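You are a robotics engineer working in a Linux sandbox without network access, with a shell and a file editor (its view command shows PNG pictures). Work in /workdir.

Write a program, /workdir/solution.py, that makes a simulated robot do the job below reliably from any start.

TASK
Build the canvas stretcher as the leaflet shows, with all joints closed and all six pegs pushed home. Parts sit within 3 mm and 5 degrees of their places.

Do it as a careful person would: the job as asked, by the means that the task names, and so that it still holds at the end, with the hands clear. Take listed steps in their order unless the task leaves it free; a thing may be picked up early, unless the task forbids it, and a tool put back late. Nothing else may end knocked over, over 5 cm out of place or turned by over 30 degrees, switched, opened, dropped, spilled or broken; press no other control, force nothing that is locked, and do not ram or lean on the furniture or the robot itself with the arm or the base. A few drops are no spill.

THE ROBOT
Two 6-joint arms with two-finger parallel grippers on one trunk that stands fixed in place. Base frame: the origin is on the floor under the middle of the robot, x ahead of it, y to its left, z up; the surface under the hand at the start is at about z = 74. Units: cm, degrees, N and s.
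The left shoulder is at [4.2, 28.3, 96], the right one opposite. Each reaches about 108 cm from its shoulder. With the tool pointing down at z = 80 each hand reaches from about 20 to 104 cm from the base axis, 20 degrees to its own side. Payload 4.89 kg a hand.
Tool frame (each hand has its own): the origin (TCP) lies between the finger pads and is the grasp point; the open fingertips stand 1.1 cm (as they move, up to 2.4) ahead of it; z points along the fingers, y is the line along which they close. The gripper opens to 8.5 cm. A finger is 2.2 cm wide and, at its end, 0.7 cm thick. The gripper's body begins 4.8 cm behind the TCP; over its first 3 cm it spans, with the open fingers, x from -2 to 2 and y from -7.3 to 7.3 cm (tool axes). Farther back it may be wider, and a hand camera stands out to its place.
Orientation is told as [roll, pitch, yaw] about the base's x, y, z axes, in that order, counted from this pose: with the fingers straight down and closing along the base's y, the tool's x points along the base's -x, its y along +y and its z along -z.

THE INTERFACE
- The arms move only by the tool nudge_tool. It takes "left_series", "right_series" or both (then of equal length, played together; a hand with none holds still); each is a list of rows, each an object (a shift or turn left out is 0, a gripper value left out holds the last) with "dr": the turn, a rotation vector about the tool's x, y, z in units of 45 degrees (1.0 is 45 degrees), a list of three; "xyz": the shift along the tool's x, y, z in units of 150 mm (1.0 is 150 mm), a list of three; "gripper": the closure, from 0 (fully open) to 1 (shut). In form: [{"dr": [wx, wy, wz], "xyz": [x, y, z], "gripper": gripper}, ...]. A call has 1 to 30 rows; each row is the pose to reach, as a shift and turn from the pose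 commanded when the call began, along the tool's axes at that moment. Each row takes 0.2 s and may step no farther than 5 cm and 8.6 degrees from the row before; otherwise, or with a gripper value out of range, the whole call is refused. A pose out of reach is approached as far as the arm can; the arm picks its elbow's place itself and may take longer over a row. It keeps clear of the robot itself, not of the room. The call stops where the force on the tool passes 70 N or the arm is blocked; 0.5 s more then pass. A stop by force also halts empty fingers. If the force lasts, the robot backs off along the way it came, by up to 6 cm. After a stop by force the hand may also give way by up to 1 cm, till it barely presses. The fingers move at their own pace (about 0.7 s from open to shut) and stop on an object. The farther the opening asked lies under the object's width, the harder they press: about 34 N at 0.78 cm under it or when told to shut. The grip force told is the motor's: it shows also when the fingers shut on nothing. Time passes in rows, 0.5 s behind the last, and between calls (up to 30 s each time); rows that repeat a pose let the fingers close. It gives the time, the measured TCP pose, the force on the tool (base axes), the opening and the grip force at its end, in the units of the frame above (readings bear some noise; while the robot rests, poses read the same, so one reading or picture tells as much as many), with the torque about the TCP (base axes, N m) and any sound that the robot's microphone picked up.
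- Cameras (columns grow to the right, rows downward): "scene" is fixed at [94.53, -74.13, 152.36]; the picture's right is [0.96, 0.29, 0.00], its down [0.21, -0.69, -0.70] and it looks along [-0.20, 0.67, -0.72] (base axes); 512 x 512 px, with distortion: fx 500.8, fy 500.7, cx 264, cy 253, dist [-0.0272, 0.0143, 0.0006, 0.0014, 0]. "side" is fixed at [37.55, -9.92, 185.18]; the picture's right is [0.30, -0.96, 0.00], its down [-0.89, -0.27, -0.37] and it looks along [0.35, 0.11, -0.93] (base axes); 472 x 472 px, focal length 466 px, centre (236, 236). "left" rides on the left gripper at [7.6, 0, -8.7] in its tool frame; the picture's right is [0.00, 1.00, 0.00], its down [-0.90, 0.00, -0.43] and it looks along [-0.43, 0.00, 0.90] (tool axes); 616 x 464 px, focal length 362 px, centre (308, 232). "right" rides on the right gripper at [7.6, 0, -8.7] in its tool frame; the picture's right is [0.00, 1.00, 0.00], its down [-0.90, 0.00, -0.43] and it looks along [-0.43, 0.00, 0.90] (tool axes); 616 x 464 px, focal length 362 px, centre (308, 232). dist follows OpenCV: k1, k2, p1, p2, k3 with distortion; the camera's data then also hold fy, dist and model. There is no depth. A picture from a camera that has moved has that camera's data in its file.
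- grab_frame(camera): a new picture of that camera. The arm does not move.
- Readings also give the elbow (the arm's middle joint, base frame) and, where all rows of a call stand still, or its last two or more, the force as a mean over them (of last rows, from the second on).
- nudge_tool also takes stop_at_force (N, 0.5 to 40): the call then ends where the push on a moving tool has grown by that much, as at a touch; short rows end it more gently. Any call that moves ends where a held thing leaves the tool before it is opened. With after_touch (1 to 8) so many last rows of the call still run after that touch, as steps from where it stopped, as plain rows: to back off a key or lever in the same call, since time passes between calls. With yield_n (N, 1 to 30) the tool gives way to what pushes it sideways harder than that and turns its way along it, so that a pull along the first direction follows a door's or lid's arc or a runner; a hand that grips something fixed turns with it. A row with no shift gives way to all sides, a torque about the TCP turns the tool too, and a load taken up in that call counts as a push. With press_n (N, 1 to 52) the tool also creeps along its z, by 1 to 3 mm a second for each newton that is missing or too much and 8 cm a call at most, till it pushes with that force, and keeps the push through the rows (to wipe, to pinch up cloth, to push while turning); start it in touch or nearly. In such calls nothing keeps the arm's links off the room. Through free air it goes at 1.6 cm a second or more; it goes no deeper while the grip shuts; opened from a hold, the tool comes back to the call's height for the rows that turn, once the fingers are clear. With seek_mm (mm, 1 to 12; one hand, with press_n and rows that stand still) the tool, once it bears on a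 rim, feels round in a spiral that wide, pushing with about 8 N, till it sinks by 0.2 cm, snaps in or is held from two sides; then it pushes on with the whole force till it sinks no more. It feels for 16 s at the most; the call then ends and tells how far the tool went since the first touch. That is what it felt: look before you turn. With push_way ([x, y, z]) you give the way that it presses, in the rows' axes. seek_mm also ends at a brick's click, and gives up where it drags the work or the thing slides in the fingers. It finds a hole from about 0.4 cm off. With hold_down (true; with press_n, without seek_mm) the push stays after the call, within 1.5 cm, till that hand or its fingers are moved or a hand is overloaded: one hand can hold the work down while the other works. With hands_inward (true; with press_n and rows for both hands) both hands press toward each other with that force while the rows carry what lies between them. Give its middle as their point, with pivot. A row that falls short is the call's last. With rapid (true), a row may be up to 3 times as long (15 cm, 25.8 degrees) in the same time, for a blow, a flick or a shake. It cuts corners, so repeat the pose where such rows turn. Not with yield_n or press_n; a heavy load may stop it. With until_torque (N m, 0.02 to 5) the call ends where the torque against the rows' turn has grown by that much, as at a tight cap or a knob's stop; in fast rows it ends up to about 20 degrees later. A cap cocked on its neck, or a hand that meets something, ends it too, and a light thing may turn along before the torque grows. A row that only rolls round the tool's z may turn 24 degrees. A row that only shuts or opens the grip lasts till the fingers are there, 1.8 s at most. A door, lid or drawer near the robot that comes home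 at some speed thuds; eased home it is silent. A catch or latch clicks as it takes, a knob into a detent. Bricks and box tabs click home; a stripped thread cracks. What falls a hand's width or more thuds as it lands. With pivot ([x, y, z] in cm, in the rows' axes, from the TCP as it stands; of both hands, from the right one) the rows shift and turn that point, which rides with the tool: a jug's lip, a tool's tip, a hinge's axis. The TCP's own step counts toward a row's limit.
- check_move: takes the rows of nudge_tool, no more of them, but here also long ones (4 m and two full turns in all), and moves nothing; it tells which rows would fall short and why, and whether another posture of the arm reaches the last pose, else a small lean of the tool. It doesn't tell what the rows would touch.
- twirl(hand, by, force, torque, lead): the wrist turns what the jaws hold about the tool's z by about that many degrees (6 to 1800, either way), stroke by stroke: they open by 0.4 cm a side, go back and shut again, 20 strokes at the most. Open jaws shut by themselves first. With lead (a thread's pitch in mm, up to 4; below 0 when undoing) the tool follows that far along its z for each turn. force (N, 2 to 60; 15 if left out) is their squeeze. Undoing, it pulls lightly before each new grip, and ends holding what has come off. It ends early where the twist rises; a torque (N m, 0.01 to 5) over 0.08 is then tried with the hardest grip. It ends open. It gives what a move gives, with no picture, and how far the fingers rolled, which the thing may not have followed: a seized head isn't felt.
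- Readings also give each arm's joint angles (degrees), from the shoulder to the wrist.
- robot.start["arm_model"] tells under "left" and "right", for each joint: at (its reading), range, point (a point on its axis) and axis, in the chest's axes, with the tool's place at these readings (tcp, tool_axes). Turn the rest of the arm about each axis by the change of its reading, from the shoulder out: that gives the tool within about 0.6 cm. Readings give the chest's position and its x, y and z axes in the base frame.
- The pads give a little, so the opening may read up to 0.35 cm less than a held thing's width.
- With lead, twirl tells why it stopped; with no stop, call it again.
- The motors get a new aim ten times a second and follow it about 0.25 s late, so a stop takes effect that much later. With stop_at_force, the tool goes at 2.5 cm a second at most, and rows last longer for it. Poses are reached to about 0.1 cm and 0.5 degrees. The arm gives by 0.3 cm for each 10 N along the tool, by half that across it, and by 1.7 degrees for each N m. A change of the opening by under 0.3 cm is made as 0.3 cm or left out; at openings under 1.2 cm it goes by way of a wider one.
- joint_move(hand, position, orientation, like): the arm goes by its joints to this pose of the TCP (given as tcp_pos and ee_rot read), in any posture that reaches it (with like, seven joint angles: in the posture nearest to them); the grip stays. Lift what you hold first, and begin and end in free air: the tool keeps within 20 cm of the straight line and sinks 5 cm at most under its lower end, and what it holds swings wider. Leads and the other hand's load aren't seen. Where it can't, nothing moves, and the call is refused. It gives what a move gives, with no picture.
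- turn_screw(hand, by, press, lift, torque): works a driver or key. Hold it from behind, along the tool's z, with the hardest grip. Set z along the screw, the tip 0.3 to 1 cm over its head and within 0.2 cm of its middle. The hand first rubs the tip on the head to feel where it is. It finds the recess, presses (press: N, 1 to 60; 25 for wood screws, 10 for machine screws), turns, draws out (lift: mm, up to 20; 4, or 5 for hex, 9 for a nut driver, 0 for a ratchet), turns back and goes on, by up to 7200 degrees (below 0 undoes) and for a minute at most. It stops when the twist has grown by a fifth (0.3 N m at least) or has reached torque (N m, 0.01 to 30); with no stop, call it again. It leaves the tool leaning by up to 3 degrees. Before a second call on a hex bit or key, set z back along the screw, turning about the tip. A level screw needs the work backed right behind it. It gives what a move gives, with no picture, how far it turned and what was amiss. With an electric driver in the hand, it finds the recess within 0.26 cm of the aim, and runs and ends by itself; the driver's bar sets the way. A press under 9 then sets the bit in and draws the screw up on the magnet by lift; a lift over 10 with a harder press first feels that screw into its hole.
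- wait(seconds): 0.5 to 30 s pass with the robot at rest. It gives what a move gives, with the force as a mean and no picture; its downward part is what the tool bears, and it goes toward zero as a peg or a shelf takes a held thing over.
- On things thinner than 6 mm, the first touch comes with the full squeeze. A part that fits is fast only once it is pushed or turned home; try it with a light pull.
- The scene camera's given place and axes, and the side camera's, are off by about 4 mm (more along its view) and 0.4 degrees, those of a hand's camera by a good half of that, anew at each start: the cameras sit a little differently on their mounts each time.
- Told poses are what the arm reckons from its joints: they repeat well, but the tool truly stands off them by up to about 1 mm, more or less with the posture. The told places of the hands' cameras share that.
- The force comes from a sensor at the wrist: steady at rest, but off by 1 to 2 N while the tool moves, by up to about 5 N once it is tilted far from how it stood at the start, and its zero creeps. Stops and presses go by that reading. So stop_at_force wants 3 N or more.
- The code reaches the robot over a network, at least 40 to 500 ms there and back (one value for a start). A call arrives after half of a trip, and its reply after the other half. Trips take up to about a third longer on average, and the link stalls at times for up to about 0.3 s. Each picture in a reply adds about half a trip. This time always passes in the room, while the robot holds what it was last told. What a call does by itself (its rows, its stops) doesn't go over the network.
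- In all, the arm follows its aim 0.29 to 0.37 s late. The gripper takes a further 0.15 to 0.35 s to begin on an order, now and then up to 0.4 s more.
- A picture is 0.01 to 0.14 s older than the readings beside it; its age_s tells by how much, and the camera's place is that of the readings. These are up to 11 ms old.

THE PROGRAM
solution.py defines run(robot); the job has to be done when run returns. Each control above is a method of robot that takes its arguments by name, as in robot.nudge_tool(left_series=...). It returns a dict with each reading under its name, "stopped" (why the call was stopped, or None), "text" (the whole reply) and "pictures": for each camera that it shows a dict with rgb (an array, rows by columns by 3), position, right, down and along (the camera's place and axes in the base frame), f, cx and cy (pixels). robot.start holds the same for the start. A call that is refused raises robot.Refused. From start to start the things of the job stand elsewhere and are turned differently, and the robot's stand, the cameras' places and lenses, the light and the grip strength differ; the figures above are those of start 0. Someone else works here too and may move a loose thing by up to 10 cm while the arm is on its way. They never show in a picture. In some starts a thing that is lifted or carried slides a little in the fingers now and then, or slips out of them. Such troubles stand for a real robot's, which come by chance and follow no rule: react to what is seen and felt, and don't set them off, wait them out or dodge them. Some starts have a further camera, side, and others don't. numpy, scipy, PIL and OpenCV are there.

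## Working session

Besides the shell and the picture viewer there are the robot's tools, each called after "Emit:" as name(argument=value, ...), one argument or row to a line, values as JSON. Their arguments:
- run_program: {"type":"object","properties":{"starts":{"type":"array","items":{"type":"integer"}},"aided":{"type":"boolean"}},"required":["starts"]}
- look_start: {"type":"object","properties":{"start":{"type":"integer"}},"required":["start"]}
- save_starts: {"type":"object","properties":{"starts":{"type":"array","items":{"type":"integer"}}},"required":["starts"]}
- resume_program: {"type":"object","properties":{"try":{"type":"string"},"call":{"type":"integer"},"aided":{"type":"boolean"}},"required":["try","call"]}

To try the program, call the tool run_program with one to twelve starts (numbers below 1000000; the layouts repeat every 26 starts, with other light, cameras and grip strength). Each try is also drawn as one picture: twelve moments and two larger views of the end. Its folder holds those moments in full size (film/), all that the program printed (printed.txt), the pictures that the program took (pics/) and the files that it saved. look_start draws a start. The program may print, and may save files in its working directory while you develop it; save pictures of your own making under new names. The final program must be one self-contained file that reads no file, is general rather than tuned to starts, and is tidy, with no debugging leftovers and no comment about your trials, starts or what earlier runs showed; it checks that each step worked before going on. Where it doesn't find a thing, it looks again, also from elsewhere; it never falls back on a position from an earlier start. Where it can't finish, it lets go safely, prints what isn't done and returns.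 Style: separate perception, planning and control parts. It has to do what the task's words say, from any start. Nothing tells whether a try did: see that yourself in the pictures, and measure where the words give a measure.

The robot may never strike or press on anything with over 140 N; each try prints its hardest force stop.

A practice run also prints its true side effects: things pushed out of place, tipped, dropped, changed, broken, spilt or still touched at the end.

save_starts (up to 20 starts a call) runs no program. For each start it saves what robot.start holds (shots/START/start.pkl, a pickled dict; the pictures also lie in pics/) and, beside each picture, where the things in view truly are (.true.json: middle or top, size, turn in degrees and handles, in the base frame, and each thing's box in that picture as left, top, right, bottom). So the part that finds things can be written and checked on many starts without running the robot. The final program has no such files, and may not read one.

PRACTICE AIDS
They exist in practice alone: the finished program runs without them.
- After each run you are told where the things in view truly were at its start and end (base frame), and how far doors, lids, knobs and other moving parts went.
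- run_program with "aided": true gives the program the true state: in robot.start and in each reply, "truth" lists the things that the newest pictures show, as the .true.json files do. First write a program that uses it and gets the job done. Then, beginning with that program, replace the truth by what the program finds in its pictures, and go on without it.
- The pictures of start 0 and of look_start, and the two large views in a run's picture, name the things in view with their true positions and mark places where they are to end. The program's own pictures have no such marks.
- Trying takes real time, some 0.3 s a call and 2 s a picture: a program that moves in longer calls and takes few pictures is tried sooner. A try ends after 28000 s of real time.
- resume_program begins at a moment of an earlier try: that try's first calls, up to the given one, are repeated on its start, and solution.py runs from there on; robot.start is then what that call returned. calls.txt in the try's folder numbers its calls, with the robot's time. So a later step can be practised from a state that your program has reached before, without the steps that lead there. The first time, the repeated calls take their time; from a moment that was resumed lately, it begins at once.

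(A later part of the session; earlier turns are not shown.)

```bash
cd /workdir; ls; ls src dev runs; wc -l src/*.py; cat dev/trace.py; cat dev/lg.sh; cat dev/build.sh
```

```text
__pycache__
dev
pics
runs
shots
solution.py
src
start0
view
dev:
base.py
build.sh
data.py
dry.py
e1.py
e2.py
e3.py
e4.py
e5.py
e6.py
e7.py
ed.py
lg.sh
lib.py
mont.py
ortho.py
sv.py
t1.py
t10.py
t11.py
t2.py
t3.py
t4.py
t5.py
t6.py
t7.py
t8.py
t9.py
test_core.py
trace.py
x.py

runs:
010_start33
011_start10
011_start12
011_start14
011_start19
011_start21
011_start4
013_start0
013_start1
013_start2
014_start10
014_start11
014_start12
014_start19
014_start4
014_start9
015_start9
016_start10
017_start9
018_start10
018_start11
018_start12
018_start14
018_start15
018_start19
018_start21
018_start4
018_start9

src:
00_head.py
10_geometry.py
20_view.py
25_search.py
30_scene.py
40_kinematics.py
50_planner.py
60_arm.py
70_worker.py
80_job.py
    15 src/00_head.py
   213 src/10_geometry.py
   316 src/20_view.py
   298 src/25_search.py
   190 src/30_scene.py
    70 src/40_kinematics.py
   342 src/50_planner.py
   118 src/60_arm.py
   282 src/70_worker.py
   460 src/80_job.py
  2304 total

import pickle, time, traceback, sys, resource
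np.set_printoptions(precision=3,suppress=True,linewidth=200)
def fmt(t):
    p=getattr(t,'pose',t)
    if getattr(t,'shape',None) is PEG: return f"[{t.middle.round(2)} axis {p[:3,2].round(2)}]"
    return f"[{p[0,3]:.2f} {p[1,3]:.2f} {p[2,3]:.2f} yaw {heading(p[:3,0]):.2f}"+(f" p {np.degrees(np.arcsin(p[2,0])):.1f} r {np.degrees(np.arcsin(p[2,1])):.1f}]" if p[2,2]<0.9999 else ']')
_S={'n':0,'calls':0,'depth':0,'truth':None,'t0':time.time()}
def _say(*a): print(f"{_S['calls']:4d} "+'  '*_S['depth']+' '.join(str(x) for x in a),flush=True)
def _terr(t):
    if not _S['truth']: return ''
    c=[x for x in _S['truth'] if t.shape.name.split()[0] in x['name']]
    if not c: return ''
    x=min(c,key=lambda x:np.linalg.norm(np.subtract(x['centre'],t.middle))); return f"err {np.round(t.middle-x['centre'],2)} tilt {x['tilt']}"
_T={'pic':0,'move':0}
def _pic(self,camera):
    t0=time.time(); r=self.robot.grab_frame(camera=camera); _T['pic']+=time.time()-t0; _S['calls']+=1; _S['truth']=r.get('truth'); p=r['pictures'][camera]
    if camera in self.arms:
        arm=self.arms[camera]; _S['n']+=1
        pickle.dump({'pic':p,'last':{k:v for k,v in self.readings.items() if k!='pictures'},'mount':(arm.mount.told,arm.mount.correction),'gains':self.gains[camera],'hand':camera,'truth':r.get('truth'),
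          'things':[(t.shape.name,t.pose) for t in _S['w'].scene.things()] if _S['w'].scene else []},open(f'snap_{_S["n"]}.pkl','wb'))
    return p
Station.picture=_pic
_play0=Arm._play
def _play1(self,poses,opening=None,**o):
    _S['calls']+=1
    t0=time.time(); f0=self.force
    try: r=_play0(self,poses,opening,**o)
    finally:
        _T['move']+=time.time()-t0
        st=self.station.readings
        if st['stopped'] or 'as far as' in st['text'] or 'press_n' in o or (o and np.linalg.norm(self.force-f0)>2.5):
            _say('·',self.name,{k:v for k,v in o.items() if k!='push_way'},(st['stopped'] or ('SHORT' if 'as far as' in st['text'] else ''))[:_S.setdefault('cut',[22]*9999).pop(0) if st['stopped'] else 9],'dF',self.force-f0,'miss',to_twist(self.pose)[:3]-poses[-1][:3,3],'w',self.opening, st.get('sound') or '')
    return r
Arm._play=_play1
def _wrap(cls,name,pre=None,post=None):
    f=getattr(cls,name)
    def g(self,*a,**k):
        _S['w']=getattr(self,'worker',self if isinstance(self,Worker) else _S.get('w'))
        if pre: _say('>',name,pre(self,*a,**k))
        _S['depth']+=bool(pre)
        try: r=f(self,*a,**k)
        finally: _S['depth']-=bool(pre)
        if post: _say('<',name,f"#{_S['n']}",post(self,r,*a,**k))
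        return r
    setattr(cls,name,g)
_wrap(Worker,'set_up',lambda s:'')
_wrap(Worker,'calibrate',None,lambda s,r,arm,t:f"{arm.name} {r} {to_twist(arm.mount.correction)} {fmt(t)}")
_wrap(Worker,'survey',lambda s:'',lambda s,r:'\n          '.join(['']+[t.shape.name+fmt(t) for t in s.scene.solids()]+[' '.join(f'{t.middle.round(1)}/{slope(t.pose[:3,2]):.0f}' for t in s.scene.pegs)]))
_wrap(Worker,'inspect',None,lambda s,r,arm,t,y:f"{arm.name} {t.shape.name} {fmt(t)} {_terr(t)}")
_wrap(Worker,'take',None,lambda s,r,t:f"{t.arm.name} w {t.arm.opening} open {t.grasp.opening:.1f} cost {t.grasp.cost:.1f} at {t.arm.pose[:3,3]} yaw {tool_yaw(t.arm.pose):.0f} lean {slope(-t.arm.pose[:3,2]):.0f} F {t.arm.force}")
_wrap(Worker,'put_down',None,lambda s,r,g:fmt(g))
_wrap(Worker,'recover',lambda s:(traceback.format_exc() if sys.exc_info()[0] not in (None,Trouble) else ''))
for _n in ('park','bring','make_room','lay_out_peg','nudge_peg','clear_round'): _wrap(Job,_n,lambda s,t,*a:t.shape.name+fmt(t))
_wrap(Job,'set_peg',lambda s,p,h,hs:h.shape.name+(str(hs[0]) if len(hs)==1 else ''))
_wrap(Job,'seat_first',lambda s,st,seat:fmt(st.frame)+fmt(seat))
def _state(s,*a,**k):
    st=Progress(s.scene); o=f"A {fmt(inverse(s.scene.site)@st.frame)} rack {fmt(s.scene.rack)} gaps { {k:round(float(st.gap(k)),3) for k in st.shorts} }"
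    if len(st.shorts)==3: o+=f" tips {st.tips()[:,0].round(2).tolist()}"
    if st.second_within(3,8): o+=f" B {st.second_holes().T.round(2).tolist()}"
    return o
_wrap(Job,'review',None,_state)
_wrap(Job,'join_short',lambda s,b,slot:slot,_state)
_wrap(Job,'join_second',lambda s:'')
_wrap(Job,'swing_short',lambda s,st,slot,by:f"{slot} {by:.3f}")
_wrap(Job,'line_up',None,lambda s,r,b,p,w:to_twist(inverse(w())@b.pose))
_wrap(Job,'press_peg',lambda s,n,b,p:n)
_wrap(Arm,'press',lambda s,f:f'{f} at {s.pose[:3,3]}',lambda s,r,f:f'{r[:3,3]} '+s.station.readings['text'][:0])
_fhp=fit_held_peg
def fit_held_peg(peg,view):
    r=_fhp(peg,view); _say('held peg',f"#{_S['n']}",'tip moved',(r.pose[:3,3]-peg.pose[:3,3])@view.tool[:3,:3],'axis',(r.pose[:3,2]-peg.pose[:3,2])@view.tool[:3,:3]); return r
_run0=run
def run(robot):
    try:
        _run0(robot)
        if _S.get('last_survey',True) and _S['w'].scene:
            try: _S['w'].survey(); _say(_state(_S['w']),[_S['w'].scene.peg_in(h) is not None for _,_,h in Progress(_S['w'].scene).peg_holes()])
            except Trouble as e: _say('END SURVEY',e)
            _S['w'].withdraw()
    finally: _say('real time',round(time.time()-_S['t0']),'pictures',_S['n'],{k:round(v) for k,v in _T.items()},'cpu',round(time.process_time()),'MB',resource.getrusage(0).ru_maxrss//1024)
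#!/bin/bash
# lg.sh RUN from to : compact log between call numbers
awk -v a=${2:-0} -v b=${3:-99999} '{ if ($1 ~ /^[0-9]+$/) n=$1; if (n>=a && n<=b) print }' /workdir/runs/$1/printed.txt | grep -v -E '^ {10}(peg rack|long bar|short bar)|> recover $|> survey $' | cut -c1-${W:-190}
#!/bin/bash
# build.sh [extra files]: joins src/* and the extras into solution.py
cd /workdir; cat src/*.py "$@" > solution.py; python3 -m py_compile solution.py && wc -l solution.py
```

```bash
cd /workdir; cat src/00_head.py src/10_geometry.py src/30_scene.py src/40_kinematics.py
```

```text
"""Builds the canvas stretcher: two long bars, three short bars, six pegs.

Lengths are in cm, angles in degrees, forces in N. A pose is a 4 x 4 matrix in the base frame.
"""
import contextlib
import functools
import itertools
from collections import namedtuple

import cv2
import numpy as np
from scipy import ndimage
from scipy.spatial import ConvexHull
from scipy.spatial.transform import Rotation


# ======================================================================================
# Geometry and the sizes of things
# ======================================================================================

UP = np.array([0.0, 0.0, 1.0])
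TOOL_DOWN = np.diag([-1.0, 1.0, -1.0])

TABLE_Z = 74.0
BOARD_LENGTH, BOARD_WIDTH, BOARD_THICK = 88.0, 32.0, 0.9
BAR_WIDTH, BAR_THICK = 3.4, 1.8
BOARD_Z = TABLE_Z + BOARD_THICK
BAR_Z, RACK_Z, RACK_OFFSET = BOARD_Z + BAR_THICK / 2, BOARD_Z + 1.7, 37.0
MORTISE_PITCH = 13.3
SHOULDER, TENON_HOLE, TENON_TIP = 8.6, 10.3, 11.75
ENTRY = TENON_TIP - SHOULDER
PEG_LENGTH, PEG_HEAD, PEG_RADIUS, SHANK_RADIUS = 2.8, 1.2, 0.7, 0.39


def unit(v):
    v = np.asarray(v, float)
    return v / np.maximum(np.linalg.norm(v, axis=-1, keepdims=True), 1e-12)


def cross(a, b):
    return np.array([a[1] * b[2] - a[2] * b[1], a[2] * b[0] - a[0] * b[2], a[0] * b[1] - a[1] * b[0]])


def turn(axis, degrees):
    return Rotation.from_rotvec(unit(axis) * np.radians(degrees)).as_matrix()


def make_pose(place=(0, 0, 0), axes=None):
    pose = np.eye(4)
    pose[:3, 3] = place
    if axes is not None:
        pose[:3, :3] = axes
    return pose


def flat_pose(x, y, z, yaw=0.0):
    return make_pose((x, y, z), turn(UP, yaw))


def inverse(pose):
    return make_pose(-pose[:3, :3].T @ pose[:3, 3], pose[:3, :3].T)


def carry(pose, points):
    return np.asarray(points, float) @ pose[:3, :3].T + pose[:3, 3]


def shifted(pose, by):
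    """The pose moved by a vector given in the base frame."""
    return make_pose(by) @ pose


def from_twist(twist):
    return make_pose(twist[:3], Rotation.from_rotvec(twist[3:], degrees=True).as_matrix())


def to_twist(pose):
    return np.r_[pose[:3, 3], Rotation.from_matrix(pose[:3, :3]).as_rotvec(degrees=True)]


def difference(a, b):
    """Distance and angle between two poses."""
    twist = to_twist(inverse(a) @ b)
    return np.linalg.norm(twist[:3]), np.linalg.norm(twist[3:])


def heading(v):
    return np.degrees(np.arctan2(v[1], v[0]))


def level(yaw):
    return np.array([np.cos(np.radians(yaw)), np.sin(np.radians(yaw)), 0.0])


def wrap(degrees, period=360.0):
    return (degrees + period / 2) % period - period / 2


def slope(v):
    """Angle between a unit vector and straight up."""
    return np.degrees(np.arccos(np.clip(v[2], -1, 1)))


def circle(radius, height, count):
    angle = (np.arange(count) + 0.5) * 2 * np.pi / count
    return np.c_[radius * np.cos(angle), radius * np.sin(angle), np.full(count, height)]


class Shape:
    """A rigid body made of boxes (centre, half sizes), with round holes (x, y, z, radius)."""

    def __init__(self, name, boxes, holes=(), spacing=0.5):
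        self.name = name
        self.boxes = [(np.array(c, float), np.array(h, float)) for c, h in boxes]
        self.holes = np.array(holes, float).reshape(-1, 4)
        self.corners = np.array([c + h * s for c, h in self.boxes
                                 for s in itertools.product((-1, 1), repeat=3)])
        self.edges = self._edge_samples(spacing)

    def _edge_samples(self, spacing):
        """Points on the box edges, each with its direction and its two faces' normals."""
        rows, eye = [], np.eye(3)
        for centre, half in self.boxes:
            for a, b, c in ((0, 1, 2), (1, 2, 0), (2, 0, 1)):
                reach = half[a] - 0.35
                if reach <= 0:
                    continue
                steps = np.linspace(-reach, reach, min(int(2 * reach / spacing) + 1, 60))
                for sb, sc in itertools.product((-1, 1), repeat=2):
                    corner = centre + sb * half[b] * eye[b] + sc * half[c] * eye[c]
                    rows += [(corner + s * eye[a], eye[a], sb * eye[b], sc * eye[c]) for s in steps]
        return np.array(rows)

    def distance(self, local):
        """Signed distance of points given in the shape's own frame."""
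        best = np.full(local.shape[:-1], np.inf)
        for centre, half in self.boxes:
            x, y, z = (np.abs(local[..., i] - centre[i]) - half[i] for i in range(3))
            outside = np.sqrt(np.maximum(x, 0) ** 2 + np.maximum(y, 0) ** 2 + np.maximum(z, 0) ** 2)
            best = np.minimum(best, outside + np.minimum(np.maximum(np.maximum(x, y), z), 0))
        return best

    def ray_entry(self, origin, rays):
        """How many ray lengths lie before the shape is met (inf for a miss), in its own frame."""
        best = np.full(len(rays), np.inf)
        scale = 1 / np.where(np.abs(rays) < 1e-9, 1e-9, rays)
        for centre, half in self.boxes:
            a, b = (centre - half - origin) * scale, (centre + half - origin) * scale
            near, far = np.minimum(a, b).max(1), np.maximum(a, b).min(1)
            best = np.minimum(best, np.where((near < far) & (far > 0), near, np.inf))
        return best


LONG = Shape("long bar", [((0, 0, 0), (15.0, BAR_WIDTH / 2, BAR_THICK / 2))],
             [(k * MORTISE_PITCH, 0, BAR_THICK / 2, 0.41) for k in (-1, 0, 1)])
SHORT = Shape("short bar",
              [((0, 0, 0), (SHOULDER, BAR_WIDTH / 2, BAR_THICK / 2))]
              + [((k * (SHOULDER + TENON_TIP) / 2, 0, 0), ((TENON_TIP - SHOULDER) / 2, 1.2, 0.3)) for k in (-1, 1)],
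              [(k * TENON_HOLE, 0, 0.3, 0.42) for k in (-1, 1)])
RACK = Shape("peg rack", [((0, 0, -0.85), (8.0, 4.5, 0.85))],
             [(6.0 * i, 2.5 * j, 0, 0.45) for i in (-1, 0, 1) for j in (-1, 1)])
BOARD = Shape("board", [((0, 0, -BOARD_THICK / 2), (BOARD_WIDTH / 2, BOARD_LENGTH / 2, BOARD_THICK / 2))])
PEG = Shape("peg", [((0, 0, PEG_LENGTH - PEG_HEAD / 2), (PEG_RADIUS, PEG_RADIUS, PEG_HEAD / 2)),
                    ((0, 0, 0.8), (SHANK_RADIUS, SHANK_RADIUS, 0.8))])


class Thing:
    """A shape at a pose. A bar's x runs along it; a peg's z runs from its tip to its head."""

    def __init__(self, shape, pose):
        self.shape, self.pose = shape, pose

    @property
    def pose(self):
        return self._pose

    @pose.setter
    def pose(self, pose):
        corners = carry(pose, self.shape.corners)
        self._pose, self._inverse, self.bounds = pose, inverse(pose), (corners.min(0), corners.max(0))

    @property
    def middle(self):
        return carry(self.pose, (0, 0, PEG_LENGTH / 2) if self.shape is PEG else (0, 0, 0))

    @property
    def head(self):
        return carry(self.pose, (0, 0, PEG_LENGTH - PEG_HEAD / 2))

    @property
    def holes(self):
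        return carry(self.pose, self.shape.holes[:, :3])

    def distance(self, points):
        return self.shape.distance(carry(self._inverse, points))

    def ray_entry(self, origin, rays):
        return self.shape.ray_entry(carry(self._inverse, origin), rays @ self.pose[:3, :3])


def top_at(point, things):
    """The height of the uppermost surface at a place."""
    origin = np.array([point[0], point[1], TABLE_Z + 20])
    return origin[2] - min([20.0] + [thing.ray_entry(origin, -UP[None])[0] for thing in things])


def peg_pose(head, axis):
    """A peg with the middle of its head at a place and its axis, from tip to head, as given."""
    side = unit(np.cross(UP if abs(axis[2]) < 0.9 else (0, 1, 0), axis))
    return make_pose(head - (PEG_LENGTH - PEG_HEAD / 2) * np.asarray(axis), np.c_[side, np.cross(axis, side), axis])


def tip_reach(opening):
    """How far the fingertips stand ahead of the TCP."""
    return float(np.interp(opening, (0, 1.3, 2.3, 3.4, 4.7, 5.9, 7.2, 8.5),
                           (2.43, 2.45, 2.41, 2.33, 2.15, 1.92, 1.57, 1.1)))


def finger_boxes(opening):
    """One finger as (x half width, y from, y to, z from, z to): pad, its back, knuckle, links."""
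    inner, tip = opening / 2, tip_reach(opening)
    outer = 6.3 + 0.15 * opening
    return [(1.1, inner, inner + 0.75, tip - 3.8, tip),
            (0.8, inner + 0.75, inner + 1.3, tip - 3.8, tip - 0.6),
            (1.9, inner, inner + 1.5, tip - 5.4, tip - 3.7),
            (1.4, inner + 1.3, inner + 3.2, tip - 5.9, tip - 4.3),
            (1.9, 0.6 * inner, (inner + 3.2 + outer) / 2, -7.5, tip - 5.9),
            (1.9, 0.0, outer, -10.0, min(tip - 7.4, -5.0))]


# ======================================================================================
# Perception: what is known of the scene, and how far the work has come
# ======================================================================================

class Scene:
    """The things as last seen.

    The site is the frame at the middle of the rack's inner face: x runs along that face,
    y along the board. The stretcher is built there, with the rack as its backstop.
    """

    def __init__(self, rack):
        self.rack, self.bars, self.pegs = rack, [], []

    @property
    def site(self):
        return self.rack.pose @ make_pose((0, 4.5, -RACK_Z))

    @property
    def board(self):
        return Thing(BOARD, self.rack.pose @ make_pose((0, RACK_OFFSET, BOARD_Z - RACK_Z)))

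    def on_site(self, points):
        return carry(inverse(self.site), points)

    def solids(self, *without):
        return [t for t in [self.rack] + self.bars if t not in without]

    def things(self, *without):
        return [t for t in [self.rack] + self.bars + self.pegs if t not in without]

    def peg_in(self, hole):
        """The peg that stands in a hole, if any."""
        for peg in self.pegs:
            tip = peg.pose[:3, 3] - hole
            if np.hypot(tip[0], tip[1]) < 0.6 and -2.2 < tip[2] < -0.2 and slope(peg.pose[:3, 2]) < 15:
                return peg
        return None

    def shut_in(self):
        """The short bars of a nearly closed frame, whose ends cannot be seen."""
        one, other = (bar for bar in self.bars if bar.shape is LONG)
        x, y, _ = carry(inverse(one.pose), other.middle)
        if abs(x) > 1.0 or abs(abs(y) - 2 * TENON_HOLE) > 0.8 or abs(one.pose[:3, 0] @ other.pose[:3, 0]) < 0.998:
            return []
        between = (one.middle + other.middle) / 2
        return [bar for bar in self.bars if bar.shape is SHORT and abs(bar.pose[:3, 0] @ one.pose[:3, 1]) > 0.99
                and abs((between - bar.middle) @ one.pose[:3, 1]) < 4 and np.linalg.norm(between - bar.middle) < 15]

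    def place(self, thing, pose):
        """Notes a thing's pose. Short bars that are shut in lie midway between the long ones."""
        thing.pose = pose
        between = np.mean([bar.middle for bar in self.bars if bar.shape is LONG], axis=0)
        for bar in self.shut_in():
            along = bar.pose[:3, 0]
            bar.pose = shifted(bar.pose, ((between - bar.middle) @ along) * along)

    def is_joined(self, bar):
        return any(is_engaged(bar, other) or is_engaged(other, bar) for other in self.bars)

    def fit_flat(self, thing, views, reaches, spread=ON_LEVEL):
        spread = np.minimum(spread, ONLY_ACROSS) if thing in self.shut_in() else spread
        return fit_thing(laid_flat(thing), views, self.things(thing), spread, reaches)

    def fit_bar(self, bar, views):
        flat = self.fit_flat(bar, views, COARSE) if self.is_joined(bar) else (None, 0.0, 0)
        return flat if flat[1] > 0.45 else fit_loose_bar(bar, views, self.things(bar), self.board)

    def agrees_with(self, view):
        """Whether the wood and peg colours in a view lie where the known things should be."""
        step = 4
        pixels = np.stack(np.meshgrid(*(np.arange(2, size - 2, step) for size in view.size)), -1)
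        origin, rays = view.pose[:3, 3], view.rays(pixels)
        spots = self.on_site(view.on_plane(pixels, BAR_Z)).reshape(*pixels.shape[:2], 3)
        depth = view.depth(view.on_plane(pixels, BAR_Z)).reshape(pixels.shape[:2])
        watched = (view.shows(pixels) & (np.abs(spots[..., 0]) < 19) & (np.abs(spots[..., 1] - 32) < 50)
                   & (depth < 45))
        if not watched.any():
            return True
        area = (step * depth / view.focal[0]) ** 2
        slack = int(np.ceil(0.5 / np.sqrt(np.median(area[watched]))))
        things = self.things()
        entries = np.array([thing.ray_entry(origin, rays) for thing in things]).reshape(-1, *depth.shape)
        front = np.where(np.isfinite(entries.min(0)), entries.argmin(0), -1)
        for mask, group, limit in ((view.wood, self.bars, 5.0), (view.brown, self.pegs, 0.6)):
            seen = mask[pixels[..., 1], pixels[..., 0]] & watched
            expected = np.isin(front, [things.index(thing) for thing in group])
            extra = seen & ~ndimage.binary_dilation(expected, np.ones((3, 3)), slack)
            lacking = watched & ~ndimage.binary_dilation(seen, np.ones((3, 3)), slack) & expected
            for wrong, most in ((extra, limit), (lacking, 2 * limit)):
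                labels, count = ndimage.label(wrong)
                if count and ndimage.sum(area, labels, range(1, count + 1)).max() > most:
                    return False
        return True


def is_flat(bar):
    return abs(bar.middle[2] - BAR_Z) < 0.1 and slope(bar.pose[:3, 2]) < 2


def is_engaged(short, long):
    """Whether one of a short bar's tenons is in a mortise of a long bar."""
    pose = inverse(long.pose) @ short.pose
    x, y, z = carry(pose, [(-TENON_TIP, 0, 0), (TENON_TIP, 0, 0)]).T
    inside = (np.abs(wrap(x, MORTISE_PITCH)) < 0.8) & (np.abs(x) < 15) & (np.abs(y) < 2.5) & (np.abs(z) < 0.5)
    inside &= y * np.sign(pose[1, 3]) < BAR_WIDTH / 2 - 0.2
    return short.shape is SHORT and long.shape is LONG and abs(pose[0, 0]) < 0.2 and bool(inside.any())


def facing(bar, direction):
    """A bar's pose, turned end for end if need be so that its x has the sense of a direction."""
    return bar.pose if bar.pose[:3, 0] @ direction >= 0 else bar.pose @ flat_pose(0, 0, 0, 180)


def near_pose(bar, pose, distance, degrees):
    apart, turned = difference(facing(bar, pose[:3, 0]), pose)
    return is_flat(bar) and apart < distance and turned < degrees


class Progress:
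    """Which long bar is the first, which short bars are in it, and where the second one is.

    `frame` is the first long bar's pose with its y toward the short bars. A slot is -1, 0 or 1
    and counts the mortises along that frame's x.
    """

    def __init__(self, scene):
        self.scene = scene
        options = [(bar, bar.pose @ flat_pose(0, 0, 0, yaw)) for bar in scene.bars if bar.shape is LONG for yaw in (0, 180)]
        self.first, self.frame = min(options, key=lambda option: self._rank(*option))
        self.shorts = self._joined(self.first, self.frame)
        self.second = next(bar for bar, _ in options if bar is not self.first)
        self.loose_shorts = [bar for bar in scene.bars if bar.shape is SHORT and bar not in self.shorts.values()]

    def _joined(self, bar, frame):
        joined = {}
        for short in self.scene.bars if is_flat(bar) else ():
            if short.shape is SHORT and is_flat(short):
                pose = inverse(frame) @ facing(short, frame[:3, 1])
                x, y, _ = carry(pose, (-TENON_HOLE, 0, 0))
                slot = int(np.round(x / MORTISE_PITCH))
                if (abs(slot) <= 1 and abs(x - slot * MORTISE_PITCH) < 0.4 and -0.8 < y < ENTRY - 0.2
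                        and abs(heading(pose[:3, 0]) - 90) < 8):
                    joined[slot] = short
        return joined

    def _rank(self, bar, frame):
        pegs = sum(self.scene.peg_in(hole) is not None for hole in bar.holes)
        x, y, _ = self.scene.on_site(bar.middle)
        turned = 1 - frame[:3, 1] @ self.scene.site[:3, 1]
        return -len(self._joined(bar, frame)), pegs == 0, np.hypot(0.3 * x, y) + 4 * turned

    def slot_pose(self, slot, gap=0.0):
        """A short bar in a slot, its x toward the first long bar, its shoulder `gap` short of it."""
        return self.frame @ flat_pose(slot * MORTISE_PITCH, TENON_HOLE + gap, 0, -90)

    def gap(self, slot):
        return carry(inverse(self.frame), self.shorts[slot].middle)[1] - TENON_HOLE

    def tips(self):
        """Where the free tenon tips are, across and along, against their places in a true frame."""
        tips = [carry(inverse(self.frame) @ facing(self.shorts[slot], self.frame[:3, 1]), (TENON_TIP, 0, 0))
                for slot in (-1, 0, 1)]
        return np.array(tips)[:, :2] - [(slot * MORTISE_PITCH, TENON_HOLE + TENON_TIP) for slot in (-1, 0, 1)]

    def second_holes(self):
        """Where the second long bar's holes are, across and along, against a true frame's."""
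        holes = carry(inverse(self.frame) @ facing(self.second, self.frame[:3, 0]), LONG.holes[:, :3])
        return holes[:, :2] - [(slot * MORTISE_PITCH, 2 * TENON_HOLE) for slot in (-1, 0, 1)]

    def second_within(self, across, along):
        off = np.abs(self.second_holes()).max(0)
        return len(self.shorts) == 3 and is_flat(self.second) and off[0] < across and off[1] < along

    def peg_holes(self):
        """The six holes in the leaflet's order, each as (name, bar, place)."""
        return [((side, slot), bar, carry(facing(bar, self.frame[:3, 0]), LONG.holes[slot + 1, :3]))
                for side, bar in (("first", self.first), ("second", self.second)) for slot in (0, -1, 1)]

    def loose_pegs(self):
        holes = list(self.scene.rack.holes) + [hole for _, _, hole in self.peg_holes()]
        placed = [self.scene.peg_in(hole) for hole in holes]
        return [peg for peg in self.scene.pegs if peg not in placed]

    def score(self):
        """A count that grows with every step of the work."""
        set_in = sum(self.scene.peg_in(hole) is not None for _, _, hole in self.peg_holes())
        return len(self.scene.pegs) - len(self.loose_pegs()) + len(self.shorts) + self.second_within(0.5, 0.3) + set_in


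# ======================================================================================
# Planning: what the arms reach
# ======================================================================================

class Reach:
    """Kinematics of one arm: a turning base, two long links, and an offset wrist."""

    UPPER, FORE, SIDE, WRIST, TOOL = 42.5, 39.2, 13.4, 10.0, 24.2
    LONGEST, SHORTEST, NEAREST, MAX_ROLL = 81.2, 16.0, 28.5, 170.0

    def __init__(self, base, side):
        self.base, self.side = np.array(base, float), side

    def _wrist(self, place, fingers):
        """The forward axis of the wrist, and the way from the base to the forearm's end."""
        wrist = place - self.TOOL * fingers - self.base
        radius = max(np.hypot(wrist[0], wrist[1]), self.SIDE + 1)
        across = level(heading(wrist) + self.side * np.degrees(np.arcsin(self.SIDE / radius)) + 90)
        forward = unit(cross(fingers, across))
        return forward, wrist - self.WRIST * forward + self.side * self.SIDE * across

    def roll(self, pose):
        """The angle of the last joint."""
        forward, _ = self._wrist(pose[:3, 3], pose[:3, 2])
        front = -pose[:3, 0]
        return np.degrees(np.arctan2(cross(front, forward) @ pose[:3, 2], forward @ front))

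    def with_roll(self, place, fingers, roll):
        """The tool pose at a place, with the fingers' direction and the last joint's angle."""
        forward, _ = self._wrist(place, fingers)
        x = -turn(fingers, -roll) @ forward
        return make_pose(place, np.c_[x, cross(fingers, x), fingers])

    def radius(self, place):
        return np.hypot(*(place - self.base)[:2])

    def spare(self, pose):
        """How far a pose is inside the arm's reach; below zero where it is too far or too near."""
        stretch = np.linalg.norm(self._wrist(pose[:3, 3], pose[:3, 2])[1])
        radius = min(self.radius(pose[:3, 3]), self.radius(pose[:3, 3] - self.TOOL * pose[:3, 2]))
        return min(self.LONGEST - stretch, stretch - self.SHORTEST, radius - self.NEAREST)

    def reaches(self, *poses):
        return all(self.spare(p) >= 0 and abs(self.roll(p)) <= self.MAX_ROLL for p in poses)

    def between(self, start, goal, stride, swing):
        """Poses from start (left out) to goal on a straight line, never across the wrist's stop."""
        rolls = self.roll(start), self.roll(goal)
        distance, _ = difference(start, goal)
        lean = np.degrees(np.arccos(np.clip(start[:3, 2] @ goal[:3, 2], -1, 1)))
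        count = int(max(1, np.ceil(distance / stride), np.ceil((abs(rolls[1] - rolls[0]) + lean) / swing)))
        while True:
            poses = [self.with_roll(self._round_base(start[:3, 3] * (1 - t) + goal[:3, 3] * t),
                                    unit(start[:3, 2] * (1 - t) + goal[:3, 2] * t),
                                    rolls[0] * (1 - t) + rolls[1] * t)
                     for t in np.arange(1, count) / count] + [goal]
            steps = np.array([difference(a, b) for a, b in zip([start] + poses, poses)])
            if np.all(steps <= (stride + 0.1, swing)) or count > 500:
                return poses
            count += 1 + count // 5

    def _round_base(self, place):
        return place + max(0.0, self.NEAREST - 1 - self.radius(place)) * level(heading(place - self.base))


def tool_pose(place, yaw, tilt=0.0):
    """Fingers down at a yaw, then tilted about the closing line; above zero lifts the camera."""
    return make_pose(place, turn(UP, yaw) @ turn((0, 1, 0), tilt) @ TOOL_DOWN)
```

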